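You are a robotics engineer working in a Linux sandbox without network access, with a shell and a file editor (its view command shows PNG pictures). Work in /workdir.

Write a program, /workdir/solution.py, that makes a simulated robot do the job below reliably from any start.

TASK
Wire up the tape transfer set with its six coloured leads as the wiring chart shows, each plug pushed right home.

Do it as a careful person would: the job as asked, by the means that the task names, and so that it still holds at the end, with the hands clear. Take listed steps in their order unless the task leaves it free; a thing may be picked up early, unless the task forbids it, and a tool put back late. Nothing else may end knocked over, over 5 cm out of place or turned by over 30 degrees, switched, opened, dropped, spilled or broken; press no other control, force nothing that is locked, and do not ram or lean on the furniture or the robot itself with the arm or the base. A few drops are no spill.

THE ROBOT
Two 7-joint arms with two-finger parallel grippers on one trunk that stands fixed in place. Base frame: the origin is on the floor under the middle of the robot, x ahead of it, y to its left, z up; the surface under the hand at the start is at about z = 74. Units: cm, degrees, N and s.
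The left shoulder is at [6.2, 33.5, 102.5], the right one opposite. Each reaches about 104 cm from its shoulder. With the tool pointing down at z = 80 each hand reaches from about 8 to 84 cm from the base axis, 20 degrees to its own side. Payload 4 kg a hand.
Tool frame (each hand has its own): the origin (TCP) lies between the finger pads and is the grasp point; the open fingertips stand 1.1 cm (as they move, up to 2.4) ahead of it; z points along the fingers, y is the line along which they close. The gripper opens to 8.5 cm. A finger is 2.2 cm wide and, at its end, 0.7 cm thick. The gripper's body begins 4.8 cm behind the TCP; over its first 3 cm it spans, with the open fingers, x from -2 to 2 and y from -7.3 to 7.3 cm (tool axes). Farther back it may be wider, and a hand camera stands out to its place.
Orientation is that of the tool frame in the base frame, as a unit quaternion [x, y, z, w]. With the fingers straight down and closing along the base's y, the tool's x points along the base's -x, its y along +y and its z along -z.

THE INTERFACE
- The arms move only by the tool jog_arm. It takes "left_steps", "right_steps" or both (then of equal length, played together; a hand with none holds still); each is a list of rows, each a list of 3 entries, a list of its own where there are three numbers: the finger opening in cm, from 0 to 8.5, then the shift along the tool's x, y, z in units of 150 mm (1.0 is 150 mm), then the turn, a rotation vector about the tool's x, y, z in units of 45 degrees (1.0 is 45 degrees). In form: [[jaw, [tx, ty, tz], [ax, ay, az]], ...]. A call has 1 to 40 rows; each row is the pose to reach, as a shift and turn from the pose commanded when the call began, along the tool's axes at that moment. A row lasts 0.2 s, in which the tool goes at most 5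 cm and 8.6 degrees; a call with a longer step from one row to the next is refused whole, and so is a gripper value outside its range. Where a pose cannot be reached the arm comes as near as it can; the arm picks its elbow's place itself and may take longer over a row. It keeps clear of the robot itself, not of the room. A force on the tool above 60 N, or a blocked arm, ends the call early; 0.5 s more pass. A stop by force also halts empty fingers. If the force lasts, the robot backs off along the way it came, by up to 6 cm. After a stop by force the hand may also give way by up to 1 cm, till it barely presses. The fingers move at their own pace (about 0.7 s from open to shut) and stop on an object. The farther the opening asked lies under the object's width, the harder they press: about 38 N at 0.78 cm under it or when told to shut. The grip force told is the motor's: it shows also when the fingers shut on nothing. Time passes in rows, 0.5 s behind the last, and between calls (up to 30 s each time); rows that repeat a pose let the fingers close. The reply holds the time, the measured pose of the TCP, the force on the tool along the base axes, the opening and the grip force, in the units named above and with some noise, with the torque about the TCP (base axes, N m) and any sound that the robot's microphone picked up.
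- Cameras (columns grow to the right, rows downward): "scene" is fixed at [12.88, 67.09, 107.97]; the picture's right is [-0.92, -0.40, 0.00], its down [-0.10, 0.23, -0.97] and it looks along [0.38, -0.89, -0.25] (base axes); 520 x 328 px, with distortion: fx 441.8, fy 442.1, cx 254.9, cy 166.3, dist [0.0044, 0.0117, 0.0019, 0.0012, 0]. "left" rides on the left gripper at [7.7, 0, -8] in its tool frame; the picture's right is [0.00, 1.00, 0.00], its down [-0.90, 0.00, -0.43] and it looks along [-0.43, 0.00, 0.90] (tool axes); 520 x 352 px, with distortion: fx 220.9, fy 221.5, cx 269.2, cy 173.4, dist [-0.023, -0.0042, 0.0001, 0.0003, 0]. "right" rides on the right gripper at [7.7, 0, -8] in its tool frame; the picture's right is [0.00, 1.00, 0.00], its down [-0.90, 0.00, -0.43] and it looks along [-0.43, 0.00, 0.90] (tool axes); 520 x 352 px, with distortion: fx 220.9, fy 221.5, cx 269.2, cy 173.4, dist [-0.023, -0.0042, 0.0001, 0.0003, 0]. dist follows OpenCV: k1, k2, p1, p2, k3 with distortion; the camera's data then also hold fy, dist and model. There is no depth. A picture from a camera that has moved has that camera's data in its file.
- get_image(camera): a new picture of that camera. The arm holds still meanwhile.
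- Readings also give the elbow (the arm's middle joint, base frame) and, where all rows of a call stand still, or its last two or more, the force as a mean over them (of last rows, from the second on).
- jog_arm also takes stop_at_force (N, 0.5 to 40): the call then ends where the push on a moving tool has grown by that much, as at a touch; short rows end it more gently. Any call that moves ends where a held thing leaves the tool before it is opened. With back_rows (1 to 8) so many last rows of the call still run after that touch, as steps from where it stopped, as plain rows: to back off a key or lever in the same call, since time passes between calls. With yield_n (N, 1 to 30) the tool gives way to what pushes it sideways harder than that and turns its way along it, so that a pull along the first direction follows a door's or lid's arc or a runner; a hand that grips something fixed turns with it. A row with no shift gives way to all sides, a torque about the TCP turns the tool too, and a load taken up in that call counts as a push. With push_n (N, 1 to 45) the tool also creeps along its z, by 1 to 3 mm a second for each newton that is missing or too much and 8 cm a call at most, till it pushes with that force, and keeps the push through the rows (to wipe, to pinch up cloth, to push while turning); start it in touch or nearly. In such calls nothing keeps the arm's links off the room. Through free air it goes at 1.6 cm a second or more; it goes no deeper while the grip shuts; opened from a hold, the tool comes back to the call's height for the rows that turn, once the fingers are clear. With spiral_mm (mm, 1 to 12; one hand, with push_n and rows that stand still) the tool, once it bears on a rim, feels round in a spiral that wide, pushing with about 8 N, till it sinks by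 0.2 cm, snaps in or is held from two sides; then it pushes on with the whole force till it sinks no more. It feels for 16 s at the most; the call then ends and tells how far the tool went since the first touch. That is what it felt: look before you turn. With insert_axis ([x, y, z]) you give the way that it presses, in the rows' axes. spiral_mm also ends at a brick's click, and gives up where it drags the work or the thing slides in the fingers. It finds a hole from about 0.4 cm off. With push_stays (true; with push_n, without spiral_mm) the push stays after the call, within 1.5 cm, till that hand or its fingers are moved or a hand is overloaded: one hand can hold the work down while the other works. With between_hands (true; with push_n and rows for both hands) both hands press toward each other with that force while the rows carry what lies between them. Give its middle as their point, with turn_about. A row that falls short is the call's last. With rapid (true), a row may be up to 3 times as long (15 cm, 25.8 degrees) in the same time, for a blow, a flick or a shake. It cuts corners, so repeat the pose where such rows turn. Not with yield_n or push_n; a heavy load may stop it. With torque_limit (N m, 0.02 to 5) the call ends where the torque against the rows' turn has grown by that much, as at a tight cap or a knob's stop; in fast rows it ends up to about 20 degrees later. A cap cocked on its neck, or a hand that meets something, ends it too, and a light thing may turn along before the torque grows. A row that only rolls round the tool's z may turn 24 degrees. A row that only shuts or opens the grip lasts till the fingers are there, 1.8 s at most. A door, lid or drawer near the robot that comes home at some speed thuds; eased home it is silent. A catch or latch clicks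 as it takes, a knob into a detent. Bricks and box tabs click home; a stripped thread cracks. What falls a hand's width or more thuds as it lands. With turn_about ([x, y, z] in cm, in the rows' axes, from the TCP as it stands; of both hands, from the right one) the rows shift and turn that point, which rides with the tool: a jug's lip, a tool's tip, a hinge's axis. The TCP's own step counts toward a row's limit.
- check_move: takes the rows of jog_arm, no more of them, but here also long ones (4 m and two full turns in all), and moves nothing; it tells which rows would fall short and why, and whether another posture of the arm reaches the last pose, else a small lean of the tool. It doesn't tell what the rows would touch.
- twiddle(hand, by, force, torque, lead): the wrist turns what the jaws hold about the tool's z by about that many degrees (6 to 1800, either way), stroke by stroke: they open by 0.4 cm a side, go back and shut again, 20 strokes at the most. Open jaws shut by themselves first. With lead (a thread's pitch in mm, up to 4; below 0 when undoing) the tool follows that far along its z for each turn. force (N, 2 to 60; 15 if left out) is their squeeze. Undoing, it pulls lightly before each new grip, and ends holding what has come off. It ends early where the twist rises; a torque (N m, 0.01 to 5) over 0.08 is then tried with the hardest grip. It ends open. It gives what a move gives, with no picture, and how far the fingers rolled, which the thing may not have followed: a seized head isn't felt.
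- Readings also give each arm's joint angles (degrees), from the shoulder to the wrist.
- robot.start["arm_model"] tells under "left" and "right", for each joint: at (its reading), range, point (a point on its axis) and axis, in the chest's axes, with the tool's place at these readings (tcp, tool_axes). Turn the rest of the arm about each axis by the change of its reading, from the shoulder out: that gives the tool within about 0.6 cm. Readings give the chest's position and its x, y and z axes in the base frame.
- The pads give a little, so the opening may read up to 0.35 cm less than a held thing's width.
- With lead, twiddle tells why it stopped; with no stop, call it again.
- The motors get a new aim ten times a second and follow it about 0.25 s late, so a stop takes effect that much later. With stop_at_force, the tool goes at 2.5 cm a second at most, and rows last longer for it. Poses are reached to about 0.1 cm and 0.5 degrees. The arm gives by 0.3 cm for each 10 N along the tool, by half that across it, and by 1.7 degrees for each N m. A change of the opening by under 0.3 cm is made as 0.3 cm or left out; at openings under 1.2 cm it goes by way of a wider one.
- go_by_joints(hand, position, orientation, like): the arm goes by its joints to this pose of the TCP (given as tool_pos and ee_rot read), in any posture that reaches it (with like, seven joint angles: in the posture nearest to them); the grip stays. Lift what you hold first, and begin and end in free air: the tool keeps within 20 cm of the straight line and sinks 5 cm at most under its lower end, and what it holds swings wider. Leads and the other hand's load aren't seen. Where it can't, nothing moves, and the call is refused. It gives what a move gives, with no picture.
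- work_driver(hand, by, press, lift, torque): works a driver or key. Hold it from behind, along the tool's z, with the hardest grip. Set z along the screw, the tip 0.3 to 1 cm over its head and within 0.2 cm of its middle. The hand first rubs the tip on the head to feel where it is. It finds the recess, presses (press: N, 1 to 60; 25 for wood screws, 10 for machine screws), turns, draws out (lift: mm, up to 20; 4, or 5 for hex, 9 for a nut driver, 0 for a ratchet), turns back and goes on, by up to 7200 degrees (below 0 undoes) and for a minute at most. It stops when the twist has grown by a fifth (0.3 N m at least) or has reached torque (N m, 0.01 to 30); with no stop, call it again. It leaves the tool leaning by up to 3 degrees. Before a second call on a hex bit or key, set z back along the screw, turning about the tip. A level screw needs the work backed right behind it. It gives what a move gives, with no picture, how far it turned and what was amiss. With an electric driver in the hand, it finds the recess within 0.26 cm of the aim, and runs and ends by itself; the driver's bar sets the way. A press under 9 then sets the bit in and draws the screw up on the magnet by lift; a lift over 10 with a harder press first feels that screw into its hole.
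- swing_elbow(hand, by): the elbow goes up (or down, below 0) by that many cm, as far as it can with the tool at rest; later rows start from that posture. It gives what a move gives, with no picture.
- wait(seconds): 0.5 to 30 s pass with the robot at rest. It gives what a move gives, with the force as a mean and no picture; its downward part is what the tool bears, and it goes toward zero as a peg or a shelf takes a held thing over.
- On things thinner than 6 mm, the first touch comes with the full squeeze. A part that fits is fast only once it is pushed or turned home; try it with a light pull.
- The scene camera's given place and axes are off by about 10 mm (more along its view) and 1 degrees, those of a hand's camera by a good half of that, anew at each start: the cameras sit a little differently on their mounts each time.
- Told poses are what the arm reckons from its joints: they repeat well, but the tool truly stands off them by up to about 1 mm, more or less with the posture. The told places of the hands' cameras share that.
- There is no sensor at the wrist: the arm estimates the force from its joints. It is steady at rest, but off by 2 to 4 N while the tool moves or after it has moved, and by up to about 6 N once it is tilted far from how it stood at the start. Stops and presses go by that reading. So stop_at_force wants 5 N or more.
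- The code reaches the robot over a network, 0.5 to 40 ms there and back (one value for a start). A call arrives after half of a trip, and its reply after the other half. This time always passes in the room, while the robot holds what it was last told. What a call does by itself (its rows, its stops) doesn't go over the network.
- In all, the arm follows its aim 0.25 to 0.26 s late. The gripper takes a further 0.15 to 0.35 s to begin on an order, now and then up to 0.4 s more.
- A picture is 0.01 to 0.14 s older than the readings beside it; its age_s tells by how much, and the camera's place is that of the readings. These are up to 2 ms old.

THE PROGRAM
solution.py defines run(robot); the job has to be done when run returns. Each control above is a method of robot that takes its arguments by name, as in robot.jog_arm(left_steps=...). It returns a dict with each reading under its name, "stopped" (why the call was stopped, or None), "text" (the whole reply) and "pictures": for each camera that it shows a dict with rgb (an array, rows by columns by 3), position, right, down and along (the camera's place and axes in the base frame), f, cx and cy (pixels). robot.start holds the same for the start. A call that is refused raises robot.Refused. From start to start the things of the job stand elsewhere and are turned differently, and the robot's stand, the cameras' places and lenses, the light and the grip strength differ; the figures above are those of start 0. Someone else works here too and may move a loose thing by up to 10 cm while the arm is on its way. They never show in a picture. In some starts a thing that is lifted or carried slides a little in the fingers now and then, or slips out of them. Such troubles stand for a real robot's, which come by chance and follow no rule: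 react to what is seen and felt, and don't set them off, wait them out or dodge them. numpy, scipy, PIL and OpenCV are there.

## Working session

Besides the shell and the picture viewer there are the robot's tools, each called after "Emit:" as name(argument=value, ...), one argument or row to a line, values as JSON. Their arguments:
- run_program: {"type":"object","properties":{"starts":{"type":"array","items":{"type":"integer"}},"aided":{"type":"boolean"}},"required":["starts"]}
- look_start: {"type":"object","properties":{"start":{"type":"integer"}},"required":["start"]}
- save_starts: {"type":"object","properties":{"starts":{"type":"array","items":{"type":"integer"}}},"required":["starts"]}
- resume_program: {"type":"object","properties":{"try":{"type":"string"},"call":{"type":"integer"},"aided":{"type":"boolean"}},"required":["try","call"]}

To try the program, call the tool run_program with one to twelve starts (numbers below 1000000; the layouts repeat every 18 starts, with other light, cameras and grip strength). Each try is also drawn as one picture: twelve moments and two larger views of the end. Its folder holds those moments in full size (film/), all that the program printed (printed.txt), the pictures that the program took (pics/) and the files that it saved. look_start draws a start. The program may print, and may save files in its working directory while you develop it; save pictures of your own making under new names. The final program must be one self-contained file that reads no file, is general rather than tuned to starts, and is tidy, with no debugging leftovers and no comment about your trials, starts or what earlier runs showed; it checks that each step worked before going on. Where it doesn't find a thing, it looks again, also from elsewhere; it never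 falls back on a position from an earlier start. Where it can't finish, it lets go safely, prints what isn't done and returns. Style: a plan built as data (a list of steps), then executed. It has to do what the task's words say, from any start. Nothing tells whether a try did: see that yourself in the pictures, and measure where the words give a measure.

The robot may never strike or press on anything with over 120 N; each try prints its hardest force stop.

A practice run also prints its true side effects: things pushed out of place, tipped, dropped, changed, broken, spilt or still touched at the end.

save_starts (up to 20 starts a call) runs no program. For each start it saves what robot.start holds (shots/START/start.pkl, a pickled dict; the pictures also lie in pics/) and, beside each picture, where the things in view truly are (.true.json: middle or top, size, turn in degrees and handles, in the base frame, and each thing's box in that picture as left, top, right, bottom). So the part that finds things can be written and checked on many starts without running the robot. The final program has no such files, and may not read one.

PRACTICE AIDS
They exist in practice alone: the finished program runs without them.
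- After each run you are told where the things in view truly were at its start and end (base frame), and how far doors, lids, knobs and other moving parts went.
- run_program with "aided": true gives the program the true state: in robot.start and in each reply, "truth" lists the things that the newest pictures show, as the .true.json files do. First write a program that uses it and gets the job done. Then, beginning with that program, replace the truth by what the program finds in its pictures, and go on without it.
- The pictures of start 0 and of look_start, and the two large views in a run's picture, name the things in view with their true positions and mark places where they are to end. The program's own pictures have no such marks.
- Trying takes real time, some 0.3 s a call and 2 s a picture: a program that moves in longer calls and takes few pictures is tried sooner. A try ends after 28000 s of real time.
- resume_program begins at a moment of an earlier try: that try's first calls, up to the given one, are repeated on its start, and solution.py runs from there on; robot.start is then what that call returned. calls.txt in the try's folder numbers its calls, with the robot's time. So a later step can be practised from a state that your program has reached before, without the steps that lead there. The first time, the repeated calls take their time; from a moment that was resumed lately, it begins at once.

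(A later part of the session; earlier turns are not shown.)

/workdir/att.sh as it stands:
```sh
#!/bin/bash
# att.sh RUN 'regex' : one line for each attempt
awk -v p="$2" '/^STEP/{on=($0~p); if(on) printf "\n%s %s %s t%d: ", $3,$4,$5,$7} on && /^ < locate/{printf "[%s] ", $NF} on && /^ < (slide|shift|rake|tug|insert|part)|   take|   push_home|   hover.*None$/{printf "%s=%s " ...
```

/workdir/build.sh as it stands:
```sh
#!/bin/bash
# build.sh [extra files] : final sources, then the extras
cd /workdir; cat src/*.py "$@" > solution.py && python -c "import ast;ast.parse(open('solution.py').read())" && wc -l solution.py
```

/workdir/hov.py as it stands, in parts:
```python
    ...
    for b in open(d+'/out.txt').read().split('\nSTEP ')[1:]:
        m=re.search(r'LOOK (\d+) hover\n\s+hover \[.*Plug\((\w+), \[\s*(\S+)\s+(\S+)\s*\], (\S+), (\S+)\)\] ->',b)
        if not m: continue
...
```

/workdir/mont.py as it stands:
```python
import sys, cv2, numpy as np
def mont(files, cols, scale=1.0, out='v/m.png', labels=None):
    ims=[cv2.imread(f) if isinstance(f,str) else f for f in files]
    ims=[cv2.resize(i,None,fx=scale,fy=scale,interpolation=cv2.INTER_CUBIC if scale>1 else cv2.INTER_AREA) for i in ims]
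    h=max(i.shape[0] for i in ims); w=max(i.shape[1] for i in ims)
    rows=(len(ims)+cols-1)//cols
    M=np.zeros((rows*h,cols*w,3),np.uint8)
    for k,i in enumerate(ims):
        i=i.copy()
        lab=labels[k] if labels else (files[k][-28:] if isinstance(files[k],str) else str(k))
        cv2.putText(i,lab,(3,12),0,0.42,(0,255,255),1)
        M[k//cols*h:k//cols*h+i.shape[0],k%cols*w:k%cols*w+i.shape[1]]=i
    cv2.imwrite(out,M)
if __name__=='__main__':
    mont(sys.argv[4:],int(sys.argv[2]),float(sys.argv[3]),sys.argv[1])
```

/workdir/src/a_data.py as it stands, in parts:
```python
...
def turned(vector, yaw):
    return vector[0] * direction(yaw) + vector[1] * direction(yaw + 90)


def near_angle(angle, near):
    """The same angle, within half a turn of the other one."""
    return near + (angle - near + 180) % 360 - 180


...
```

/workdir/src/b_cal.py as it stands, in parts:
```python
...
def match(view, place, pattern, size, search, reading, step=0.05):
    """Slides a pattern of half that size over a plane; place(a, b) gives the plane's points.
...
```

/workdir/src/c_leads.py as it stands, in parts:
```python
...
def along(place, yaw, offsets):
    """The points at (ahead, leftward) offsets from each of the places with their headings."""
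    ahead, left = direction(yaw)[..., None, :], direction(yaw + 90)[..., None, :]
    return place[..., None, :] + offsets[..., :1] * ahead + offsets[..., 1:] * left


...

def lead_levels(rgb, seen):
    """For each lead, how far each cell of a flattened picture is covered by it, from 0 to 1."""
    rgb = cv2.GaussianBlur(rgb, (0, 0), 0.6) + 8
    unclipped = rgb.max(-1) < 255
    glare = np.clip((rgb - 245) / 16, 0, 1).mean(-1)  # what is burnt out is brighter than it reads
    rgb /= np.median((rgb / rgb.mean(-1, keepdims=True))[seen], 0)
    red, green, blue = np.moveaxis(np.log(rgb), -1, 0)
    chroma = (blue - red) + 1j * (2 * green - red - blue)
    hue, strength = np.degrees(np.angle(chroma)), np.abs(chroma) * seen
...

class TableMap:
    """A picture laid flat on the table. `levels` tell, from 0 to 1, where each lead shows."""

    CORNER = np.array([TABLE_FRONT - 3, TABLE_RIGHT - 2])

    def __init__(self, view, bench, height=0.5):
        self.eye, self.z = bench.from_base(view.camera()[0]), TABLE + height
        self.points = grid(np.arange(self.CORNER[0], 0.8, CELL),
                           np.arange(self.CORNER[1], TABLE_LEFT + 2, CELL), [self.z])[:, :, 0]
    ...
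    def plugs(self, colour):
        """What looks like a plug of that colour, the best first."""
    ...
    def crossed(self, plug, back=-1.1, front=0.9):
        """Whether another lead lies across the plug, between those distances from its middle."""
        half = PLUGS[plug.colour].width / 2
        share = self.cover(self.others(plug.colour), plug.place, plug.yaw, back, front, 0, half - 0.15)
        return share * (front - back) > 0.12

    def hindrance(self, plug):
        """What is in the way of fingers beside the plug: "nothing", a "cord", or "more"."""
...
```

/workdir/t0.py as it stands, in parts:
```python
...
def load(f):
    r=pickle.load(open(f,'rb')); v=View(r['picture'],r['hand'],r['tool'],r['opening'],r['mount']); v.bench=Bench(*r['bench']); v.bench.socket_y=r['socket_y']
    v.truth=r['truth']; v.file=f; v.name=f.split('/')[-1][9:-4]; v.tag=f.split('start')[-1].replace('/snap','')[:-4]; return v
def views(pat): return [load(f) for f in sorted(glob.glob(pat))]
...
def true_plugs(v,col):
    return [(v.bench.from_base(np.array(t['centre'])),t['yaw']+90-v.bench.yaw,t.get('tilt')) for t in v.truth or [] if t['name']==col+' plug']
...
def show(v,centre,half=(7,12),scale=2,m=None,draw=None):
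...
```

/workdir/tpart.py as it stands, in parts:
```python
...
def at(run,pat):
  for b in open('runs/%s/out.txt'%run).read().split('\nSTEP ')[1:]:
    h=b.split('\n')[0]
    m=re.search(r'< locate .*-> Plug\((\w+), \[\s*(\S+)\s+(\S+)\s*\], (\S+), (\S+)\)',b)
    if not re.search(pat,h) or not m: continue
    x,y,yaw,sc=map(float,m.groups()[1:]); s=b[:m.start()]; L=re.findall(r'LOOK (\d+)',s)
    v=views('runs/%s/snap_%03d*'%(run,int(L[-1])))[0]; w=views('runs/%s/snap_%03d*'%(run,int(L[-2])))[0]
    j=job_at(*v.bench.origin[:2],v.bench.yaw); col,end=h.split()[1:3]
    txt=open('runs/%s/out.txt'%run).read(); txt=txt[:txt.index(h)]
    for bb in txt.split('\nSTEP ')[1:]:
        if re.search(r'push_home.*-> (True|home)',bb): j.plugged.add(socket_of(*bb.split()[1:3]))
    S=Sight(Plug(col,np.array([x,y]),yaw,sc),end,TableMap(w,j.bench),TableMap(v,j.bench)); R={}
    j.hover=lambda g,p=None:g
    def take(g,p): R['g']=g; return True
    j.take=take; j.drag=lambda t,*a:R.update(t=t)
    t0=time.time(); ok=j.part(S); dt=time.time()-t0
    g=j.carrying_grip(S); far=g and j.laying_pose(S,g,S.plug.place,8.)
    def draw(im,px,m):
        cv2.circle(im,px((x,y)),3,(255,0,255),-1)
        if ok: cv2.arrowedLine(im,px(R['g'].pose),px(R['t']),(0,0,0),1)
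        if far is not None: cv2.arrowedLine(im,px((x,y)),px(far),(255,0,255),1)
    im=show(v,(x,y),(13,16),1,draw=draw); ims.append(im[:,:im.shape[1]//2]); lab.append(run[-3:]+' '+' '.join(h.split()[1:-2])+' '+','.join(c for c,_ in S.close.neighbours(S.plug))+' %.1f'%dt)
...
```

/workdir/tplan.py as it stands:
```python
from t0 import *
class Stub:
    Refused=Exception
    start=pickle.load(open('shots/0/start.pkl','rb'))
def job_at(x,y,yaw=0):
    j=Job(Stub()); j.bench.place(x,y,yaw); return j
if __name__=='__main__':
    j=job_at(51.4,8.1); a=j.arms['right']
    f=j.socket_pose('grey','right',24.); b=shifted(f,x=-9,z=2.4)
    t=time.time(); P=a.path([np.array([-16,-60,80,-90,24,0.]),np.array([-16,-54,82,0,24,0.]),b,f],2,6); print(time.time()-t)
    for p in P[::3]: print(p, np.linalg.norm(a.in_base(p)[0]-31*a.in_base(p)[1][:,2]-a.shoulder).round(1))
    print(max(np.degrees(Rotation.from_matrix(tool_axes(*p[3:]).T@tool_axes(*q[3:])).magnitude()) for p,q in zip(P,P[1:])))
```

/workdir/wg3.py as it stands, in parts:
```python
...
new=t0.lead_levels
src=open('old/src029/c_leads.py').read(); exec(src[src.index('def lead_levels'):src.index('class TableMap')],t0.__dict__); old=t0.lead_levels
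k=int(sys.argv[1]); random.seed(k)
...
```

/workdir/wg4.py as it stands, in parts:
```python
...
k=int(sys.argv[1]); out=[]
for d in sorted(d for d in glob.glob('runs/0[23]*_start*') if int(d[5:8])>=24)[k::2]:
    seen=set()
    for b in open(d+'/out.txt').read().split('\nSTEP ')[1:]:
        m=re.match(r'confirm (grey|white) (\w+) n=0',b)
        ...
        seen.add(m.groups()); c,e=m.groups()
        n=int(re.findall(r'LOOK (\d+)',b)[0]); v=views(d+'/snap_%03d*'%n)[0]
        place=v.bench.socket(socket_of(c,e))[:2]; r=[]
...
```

```bash
cd /workdir && cat > wg5.py <<'EOF'
from t0 import *
import random,re,t0
F={'new':t0.lead_levels}
src=open('old/src029/c_leads.py').read(); exec(src[src.index('def lead_levels'):src.index('class TableMap')],t0.__dict__); F['029']=t0.lead_levels
k=int(sys.argv[1]); out=[]; random.seed(k); jobs=[]
for d in sorted(d for d in glob.glob('runs/0[23]*_start*') if int(d[5:8])>=24)[k::2]:
    for b in open(d+'/out.txt').read().split('\nSTEP ')[1:]:
        m=re.match(r'(plug_in|pull_aside|draw_out) (\w+)',b)
        if not m or '< locate' not in b: continue
        c=m.group(2); i=b.index('< locate')
        L=re.findall(r'LOOK (\d+) map_from',b[:i])[-1:]+re.findall(r'LOOK (\d+) hover',b)
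        w={'grey':0.6,'white':0.6}.get(c,0.1)*(1 if m.group(1)=='plug_in' else 0.3)
        jobs+=[(d,int(n),c) for n in L if random.random()<w]
print(len(jobs),flush=True)
for d,n,c in jobs:
    v=views(d+'/snap_%03d*'%n)[0]; r=[]
    for f in ('029','new'):
        t0.lead_levels=F[f]; t=TableMap(v,v.bench); P=t.plugs(c)
        r.append([(p,t.hindrance(p),t.crossed(p)) for p in P[:3]])
    out.append((d[5:],n,v.name,c,true_plugs(v,c),[[(tuple(p),h,x) for p,h,x in L] for L in r]))
pickle.dump(out,open('wg5_%d.pkl'%k,'wb'))
EOF
time (OMP_NUM_THREADS=1 timeout 570 python wg5.py 0 & OMP_NUM_THREADS=1 timeout 570 python wg5.py 1; wait); cat > wg6.py <<'EOF'
from t0 import *
import collections
R=pickle.load(open('wg5_0.pkl','rb'))+pickle.load(open('wg5_1.pkl','rb'))
E=collections.defaultdict(list); H=collections.Counter(); ex=[]
for d,n,name,c,T,(A,B) in R:
    if not A: continue
    a=A[0]; b=min(B,key=lambda q:np.linalg.norm(q[0][1]-a[0][1])) if B else None
    if b is None or np.linalg.norm(b[0][1]-a[0][1])>2: print('lost',d,n,c,a[0][3]); continue
    if a[0][3]<0.4 and b[0][3]<0.4: continue
    H[c,name[:5],a[1],b[1]]+=1
    if a[1]=='nothing' and b[1]!='nothing' or (b[2] and not a[2]): ex.append((d,n,name[:5],c,a[1],b[1],round(float(a[0][3]),2),round(float(b[0][3]),2)))
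    for p,yaw,_ in T:
        if p[2]<74.8 and np.linalg.norm(p[:2]-a[0][1])<1.5:
            E[c,name[:5]].append([np.r_[turned(q[0][1]-p[:2],-yaw),near_angle(q[0][2]-yaw,0),q[0][3]] for q in (a,b)])
for k in sorted(E):
    if k[0] in('grey','white'):
        X=np.array(E[k]); print(k,len(X))
        for j in (0,1): print('   ahead',np.percentile(X[:,j,0],[1,10,50,90,99]),'aside',np.percentile(abs(X[:,j,1]),[50,90,99]),'yaw',np.percentile(abs(X[:,j,2]),[50,90,99]),'score',np.percentile(X[:,j,3],[1,10,50]))
print({k:v for k,v in sorted(H.items()) if k[2]!=k[3]}); print(ex)
EOF
python wg6.py
```

```text
451
462
('grey', 'hover') 124
   ahead [-0.22 -0.04  0.15  0.62  0.79] aside [0.06 0.16 0.23] yaw [  0.93   1.75 138.45] score [0.44 0.76 0.9 ]
   ahead [-0.22 -0.04  0.14  0.37  0.9 ] aside [0.05 0.16 0.23] yaw [  0.92   1.78 138.45] score [0.44 0.74 0.9 ]
('grey', 'map_f') 288
   ahead [-0.13 -0.03  0.09  0.28  0.92] aside [0.07 0.15 0.28] yaw [  0.96   3.11 178.75] score [0.45 0.65 0.84]
   ahead [-0.13 -0.03  0.09  0.22  0.47] aside [0.07 0.14 0.28] yaw [  0.91   2.6  178.09] score [0.45 0.65 0.86]
('white', 'hover') 102
   ahead [-0.08  0.06  0.2   0.34  0.83] aside [0.07 0.21 0.28] yaw [1.34 2.46 3.9 ] score [0.46 0.59 0.82]
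   ahead [0.   0.07 0.2  0.33 0.56] aside [0.07 0.22 0.26] yaw [1.32 2.4  2.83] score [0.48 0.6  0.83]
('white', 'map_f') 150
   ahead [-0.1  -0.06  0.02  0.11  0.16] aside [0.05 0.16 0.24] yaw [0.7  1.69 2.83] score [0.7  0.85 0.97]
   ahead [-0.1  -0.06  0.02  0.11  0.16] aside [0.05 0.16 0.24] yaw [0.7  1.69 2.83] score [0.7  0.85 0.97]
{('grey', 'hover', 'cord', 'nothing'): 1, ('grey', 'hover', 'nothing', 'cord'): 2, ('grey', 'map_f', 'more', 'cord'): 1, ('grey', 'map_f', 'nothing', 'cord'): 3, ('white', 'hover', 'more', 'nothing'): 7}
[('027_start628', 148, 'hover', 'grey', 'nothing', 'cord', 0.7, 0.61), ('029_start661', 143, 'map_f', 'grey', 'nothing', 'cord', 0.52, 0.59), ('030_start684', 113, 'map_f', 'grey', 'nothing', 'cord', 0.72, 0.92), ('027_start607', 323, 'hover', 'grey', 'nothing', 'cord', 0.87, 0.72), ('030_start661', 100, 'map_f', 'grey', 'nothing', 'cord', 0.73, 0.7)]
real	5m7.575s
user	9m59.907s
sys	0m4.210s
```

```bash
cd /workdir && cat > h2.py <<'EOF'
from t0 import *
ims=[]
for d,n in (('029_start661',143),('030_start684',113),('030_start661',100),('027_start607',323)):
    v=views('runs/%s/snap_%03d*'%(d,n))[0]; m=TableMap(v,v.bench)
    p=m.plugs('grey')[0]
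    def draw(im,px,m):
        cv2.polylines(im,[np.array([px(q) for q in along(p.place,p.yaw,np.array([[-2,-1.5],[1.1,-1.5],[1.1,1.5],[-2,1.5]]))])],True,(255,0,255),1)
    ims.append(show(v,tuple(p.place),(5,5),3,draw=draw))
mont(ims,2,1,'v/m.png')
EOF
python h2.py
```

```text
(no output)
```

View /workdir/v/m.png

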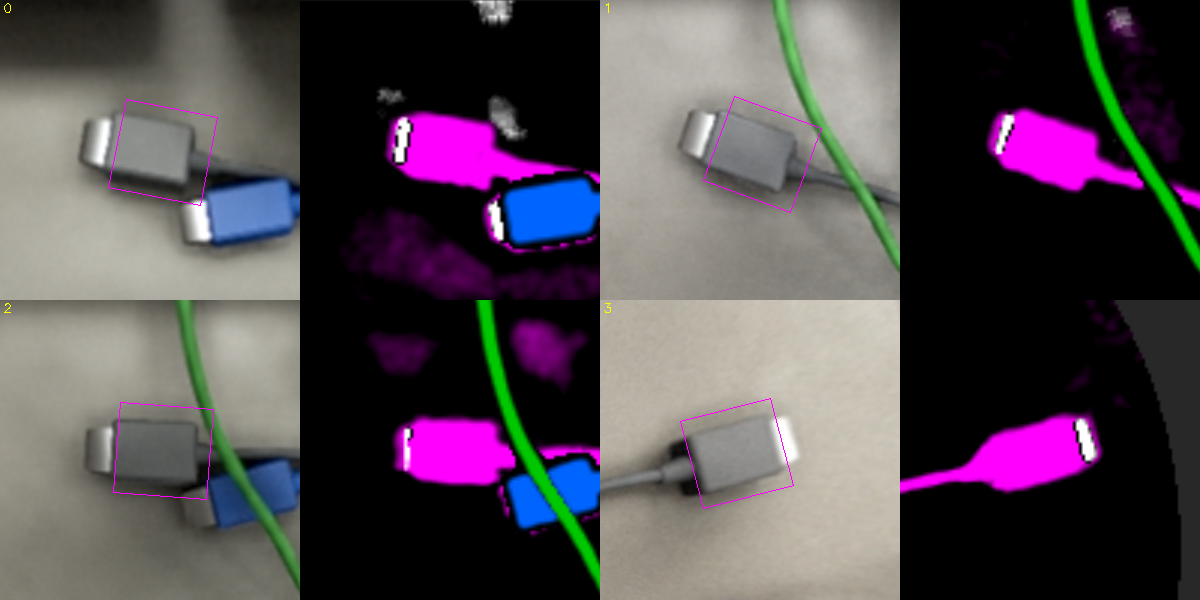

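```bash
cd /workdir && ./att.sh 030_start413 'grey' | cut -c1-160 | head -60; grep -n -B6 -A2 "above 60\|over 60\|force of\|60 N" runs/030_start413/out.txt | sed 's/  */ /g' | cut -c1-260 | head -24; ./att.sh 030_start320 'plug_in (blue|grey) left' | cut -c1-160;  ./att.sh 030_start628 'plug_in (yellow right|grey)' | cut -c1-160
```

```text
grey n=0 t t0: [0.69)] cord shift=False 
grey n=1 t t0: [0.59)] cord shift=False part=False shift=False slide=False shift=False rake=True 
grey n=2 t t0: [0.86)] cord take=True shift=True 
grey n=3 t t0: [0.90)] 
grey n=0 t t0: [0.90)] 
grey n=0 t t0: [0.87)] 
grey n=0 t t0: [0.86)] 
grey n=0 t t0: [0.53)] 
grey left n=0 t800: [0.58)] nothing insert=False insert=False 
grey left n=1 t1046: [0.45)] more slide=False take=True shift=True 
grey left n=2 t1154: [0.74)] nothing take=True push_home=home insert=True 
grey right n=0 t1208: [0.95)] nothing take=True push_home=home insert=True 
grey left n=0 t1382: 
grey right n=0 t1494: 
grey left n=1 t1510: take=True FAIL(drag) tug=True 
grey left n=4 t1648: tug=False 
grey left n=7 t1758: take=False tug=True 
grey left n=10 t1894: take=True FAIL(drag) tug=True 
grey left n=13 t2036: take=False tug=True 
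grey left n=0 t2186: 
grey right n=0 t2294: 
grey left n=1 t2310: take=True FAIL(drag) tug=True 
grey left n=4 t2441: take=True FAIL(drag) tug=True 
grey left n=7 t2575: take=True tug=True 
grey left n=10 t2714: [0.62)] cord shift=False part=False shift=False slide=False take=True FAIL(lay_down) shift=True 
grey left n=11 t2744: [0.65)] cord FAIL(let_go) take=False shift=True 
grey left n=12 t2765: [0.77)] nothing take=True push_home=rim push_home=rim push_home=rim push_home=rim push_home=rim push_home=rim push_home=rim insert=True 
2603- r take [ -8.55 -43.39 77.4 17.73 0. 0. ] e [ 0.11 -0.07 0.06 -0.38 -0.15 -0.21] F [0.8 0.2 0.5] w 3.0 q t 2754.9
2604- r pinch [ -8.55 -43.39 76.65 17.73 0. 0. ] e [ 0.23 -0.38 0.6 -0.36 0.07 -1.05] F [ 0.3 -4.6 11.3] w 3.04 q t 2756.2
2605- r pinch [ -8.55 -43.39 77.3 17.73 0. 0. ] e [ 0.12 -0.01 0.12 -0.02 -0.05 -0.34] F [-0.1 -0.9 0.9] w 3.0 q t 2757.3
2606- r pinch [ -8.55 -43.39 77.3 17.73 -0. 0. ] e [ 0.11 -0.04 0.15 -0.14 0.04 -0.47] F [-2. -1.1 2.3] w 2.59 q t 2758.4
2607- r pinch [ -8.55 -43.39 77.3 17.73 -0. 0. ] e [ 0.16 -0.16 0.18 -0.25 0.1 -0.83] F [-0.4 -1.5 2.4] w 2.11 q t 2759.6
2608- r pinch [ -8.55 -43.39 77.3 17.73 -0. 0. ] e [ 0.11 -0.04 0.18 -0.25 0.1 -0.13] F [-0.6 -0.5 4.3] w 0.0 q t 2761.5
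2609: r let_go FAIL [ -8.51 -43.39 77.56 17.48 -0.11 0.02] e [0. 0. 0. 0. 0. 0.] F [-1.4 -1.1 -0.8] w 3.0 q [-36 51 -51 110 55 47 152] stops so far: 1, the hardest at 60 N stopped in row 1 (right hand): the force on the tool passed its limit at 60 N (the readi
2610: r let_go [ -8.51 -43.39 83.56 17.48 -0.11 0.02] e [-0. -0.04 0.04 0. 0.1 -0.13] F [ 0. 1. -1.6] w 2.95 q stops so far: 1, the hardest at 60 N t 2763.9
2611: r let_go [ -8.51 -43.39 83.56 17.48 -0.11 0.02] e [ 0.02 -0. -0.01 0. 0. 0. ] F [ 0.2 0.3 -0.7] w 0.0 q stops so far: 1, the hardest at 60 N t 2765.4
2612- take [Grip(right, [ -8.55 -43.39 76.85 17.73 0. 0. ], 3.00, 2.00, 1.10), .] -> False
2613- < shift [Plug(grey, [ -8.26 -43.31], 18.18, 0.65), Grip(right, [ -8.55 -43.41 76.85 18.18 0. 0. ], 3.00, 2.00, 1.10), [ -8.26 -43.31]] -> True
2614-AGAIN confirm grey left 11 took 21
2615-
2616-STEP confirm grey left n=12 t 2765.4
2617->> locate [12, grey, left]
2618: r travel [-11.58 -43.31 98.74 -0. -2. 0. ] e [-0.01 0. -0.05 0.1 0.05 0. ] F [ 1.4 -0.1 0.4] w 0.0 q stops so far: 1, the hardest at 60 N t 2767.3
2619- LOOK 357 map_from
2620- loose_plugs [., grey, left] -> [Plug(grey, [ -7.07 -43.8 ], 19.74, 0.69)]
2621: r travel [ -7.25 -44.48 86. -0. 0. 0. ] e [ 0.01 -0.01 -0.05 0.1 0.23 -0. ] F [-1.6 -0.3 -1.8] w 0.0 q stops so far: 1, the hardest at 60 N t 2769.6
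2622- LOOK 358 map_from
2623- loose_plugs [., grey, left] -> [Plug(grey, [ -7.06 -43.64], 19.78, 0.77)]
2624- < locate [12, grey, left] -> Plug(grey, [ -7.06 -43.64], 19.78, 0.77)
2625- hindrance [Plug(grey, [ -7.06 -43.64], 19.78, 0.77)] -> nothing
2626- hindrance [Plug(grey, [ -7.06 -43.64], 19.78, 0.77)] -> nothing

blue left n=0 t607: [0.74)] cord 
grey left n=0 t655: [0.99)] nothing take=True push_home=home insert=True 
blue left n=1 t705: [0.62)] more slide=False take=True FAIL(drag) shift=True 
blue left n=2 t736: [0.79)] more slide=False take=True part=True 
blue left n=3 t772: [0.57)] more slide=False hover=None shift=True 
blue left n=4 t782: [0.56)] more slide=False take=True FAIL(drag) tug=True 
blue left n=5 t812: [0.85)] cord take=False shift=True 
blue left n=6 t837: [0.95)] cord slide=True 
blue left n=7 t855: [0.96)] nothing take=True FAIL(plug_with) insert=True 
blue left n=8 t890: [0.96)] nothing take=True push_home=home insert=True 

yellow right n=0 t395: [0.82)] cord 
yellow right n=1 t413: [0.82)] cord take=True shift=True 
yellow right n=2 t443: [0.98)] cord take=True part=True 
yellow right n=3 t475: [0.86)] cord take=False shift=True 
yellow right n=4 t691: [0.51)] cord hover=None slide=True 
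yellow right n=5 t715: [0.51)] cord shift=False hover=None shift=True 
yellow right n=6 t739: [0.51)] cord shift=False take=False part=True 
yellow right n=7 t777: [0.99)] cord shift=False take=True shift=True 
yellow right n=8 t811: [1.00)] cord take=True push_home=rim push_home=rim push_home=rim push_home=rim push_home=home insert=True 
grey left n=0 t1021: [0.42)] more 
grey left n=1 t1065: [0.48)] more slide=False take=True shift=True 
grey left n=2 t1118: [0.68)] nothing take=True push_home=home insert=True 
grey right n=0 t1162: [0.84)] nothing take=True push_home=home insert=True 
```

```bash
cd /workdir && mkdir -p old/src031 && cp src/*.py old/src031/ && ./build.sh && python smoke.py 2>&1 | tail -3 && grep -n "truth\|open(\|pickle\|DEV\|import " solution.py; awk 'length>112' solution.py | wc -l; grep -n "#" solution.py | grep -v "# -----" | cut -c1-150; md5sum solution.py
```

```text
1473 solution.py
False (array([-11.7 , -28.19]), []) True
False (array([-11.7 , -28.19]), ['slide']) True
False (array([-11.7 , -28.19]), ['slide', 'carry wide']) True
7:from collections import namedtuple
8:from copy import copy
9:from functools import lru_cache
10:from itertools import groupby
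12:import cv2
13:import numpy as np
14:from scipy.ndimage import map_coordinates
15:from scipy.optimize import least_squares
16:from scipy.spatial.transform import Rotation
0
22:TABLE_FRONT, TABLE_LEFT, TABLE_RIGHT = -33.0, 16.0, -84.0  # the part of the top that is used
44:# Each socket's colour, and about where it sits along the row; the exact places are measured.
64:# The wiring chart: each lead's left and right socket.
77:FINGER_REACH = 2.4  # the nearly shut fingertips stand this far ahead of the TCP
79:WRIST_BACK = 31.0  # from the TCP back to the wrist
80:ARM_SPAN = (26.5, 71.0)  # usable distances between shoulder and wrist
85:# The shut gripper's outline: distance from the fingertips, half depth, half width, and
86:# how much of the opening adds to that half width.
90:# What stands out from it, by x, y and z of the tool: the camera, the module above that,
91:# and a block on the opposite side.
319:TIP_EDGE = np.array([FINGER_HALF_WIDTH, 0.0, 2.32])  # the shut fingertips' edge next to the camera
368:Plug = namedtuple("Plug", "colour place yaw score")  # place: the middle of its body, (x, y)
398:    glare = np.clip((rgb - 245) / 16, 0, 1).mean(-1)  # what is burnt out is brighter than it reads
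420:    brilliant = (lighter > 0.28) & (light > 1.35 * np.percentile(light[seen], 75))  # never the grey lead
626:        self.heading = 0.0  # the last one ordered; those of poses count on from it, past half a turn
759:# Camera places as (x, y, z, yaw, pitch). Those for finding the row are in the base frame.
814:# A grip: the arm, its pose with the fingers down around the thing, how far they open for it,
815:# and the thing's width and height.
817:# A lead's left or right end as found, with a wide and a close map of the table around its plug.
820:GRIP_BACK = 0.3  # the fingertips take a plug this far behind the middle of its body
821:PITCHES = (8.0, 12.0, 16.0, 20.0, 24.0, 28.0)  # of grips for plugging in
822:LEANS = (0.0, 8.0, -8.0, 16.0, -16.0, 24.0, -24.0)  # of other grips
823:UNHEEDING_ATTEMPTS = (8, 12, 15)  # these try to plug in even though something seems to be in the way
827:# The offsets in y and z at which a plug that meets the rim of its socket is offered again.
829:# The pulls by which a lead may be parted from a plug; a long one along the lead would shove its far end.
831:# The ways to handle a plug; those to move it depend on what hinders the fingers beside it.
832:# The open way with the lowest number is taken, and each use that doesn't free the plug adds 1.
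839:LOOKOUTS = [(-19.0, 33.0, -2.0), (-25.0, 26.0, -10.0), (-11.0, 23.0, -2.0)]  # x, height, pitch
841:               (-6, 26, -30), (6, 28, 0)]  # how far back from the thing, height, pitch
879:        self.inspected = set()  # the sockets that have been looked at since a lead was last touched
881:        self.expected = {}  # (colour, end): the place at which that plug is to be looked for first
882:        self.tried = {}  # (colour, end): where that plug lay, and the ways that have been tried on it
883:        self.unconfirmed = np.inf  # the place of the last plug that didn't show from just above
1047:        if np.linalg.norm(leash) > 8:  # from so far back, the plug can only be pulled
1165:    # rake, tug, part, slide and shift tell whether they found a way to go about it.
1359:    # Each makes one attempt and tells whether its aim is reached.
1415:# The attempts that a step gets in a row, before the other open steps of its stage have their turn.
1417:# The steps of one stage may be done in any order; those that need no untangling go first.
1418:# Steps that only prepare others get fewer rounds.
1427:    # A phono plug may take a lead along that lies on its cord, so room is made again after each.
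b86249dc279e0cb414050cd52d35627f  solution.py
```

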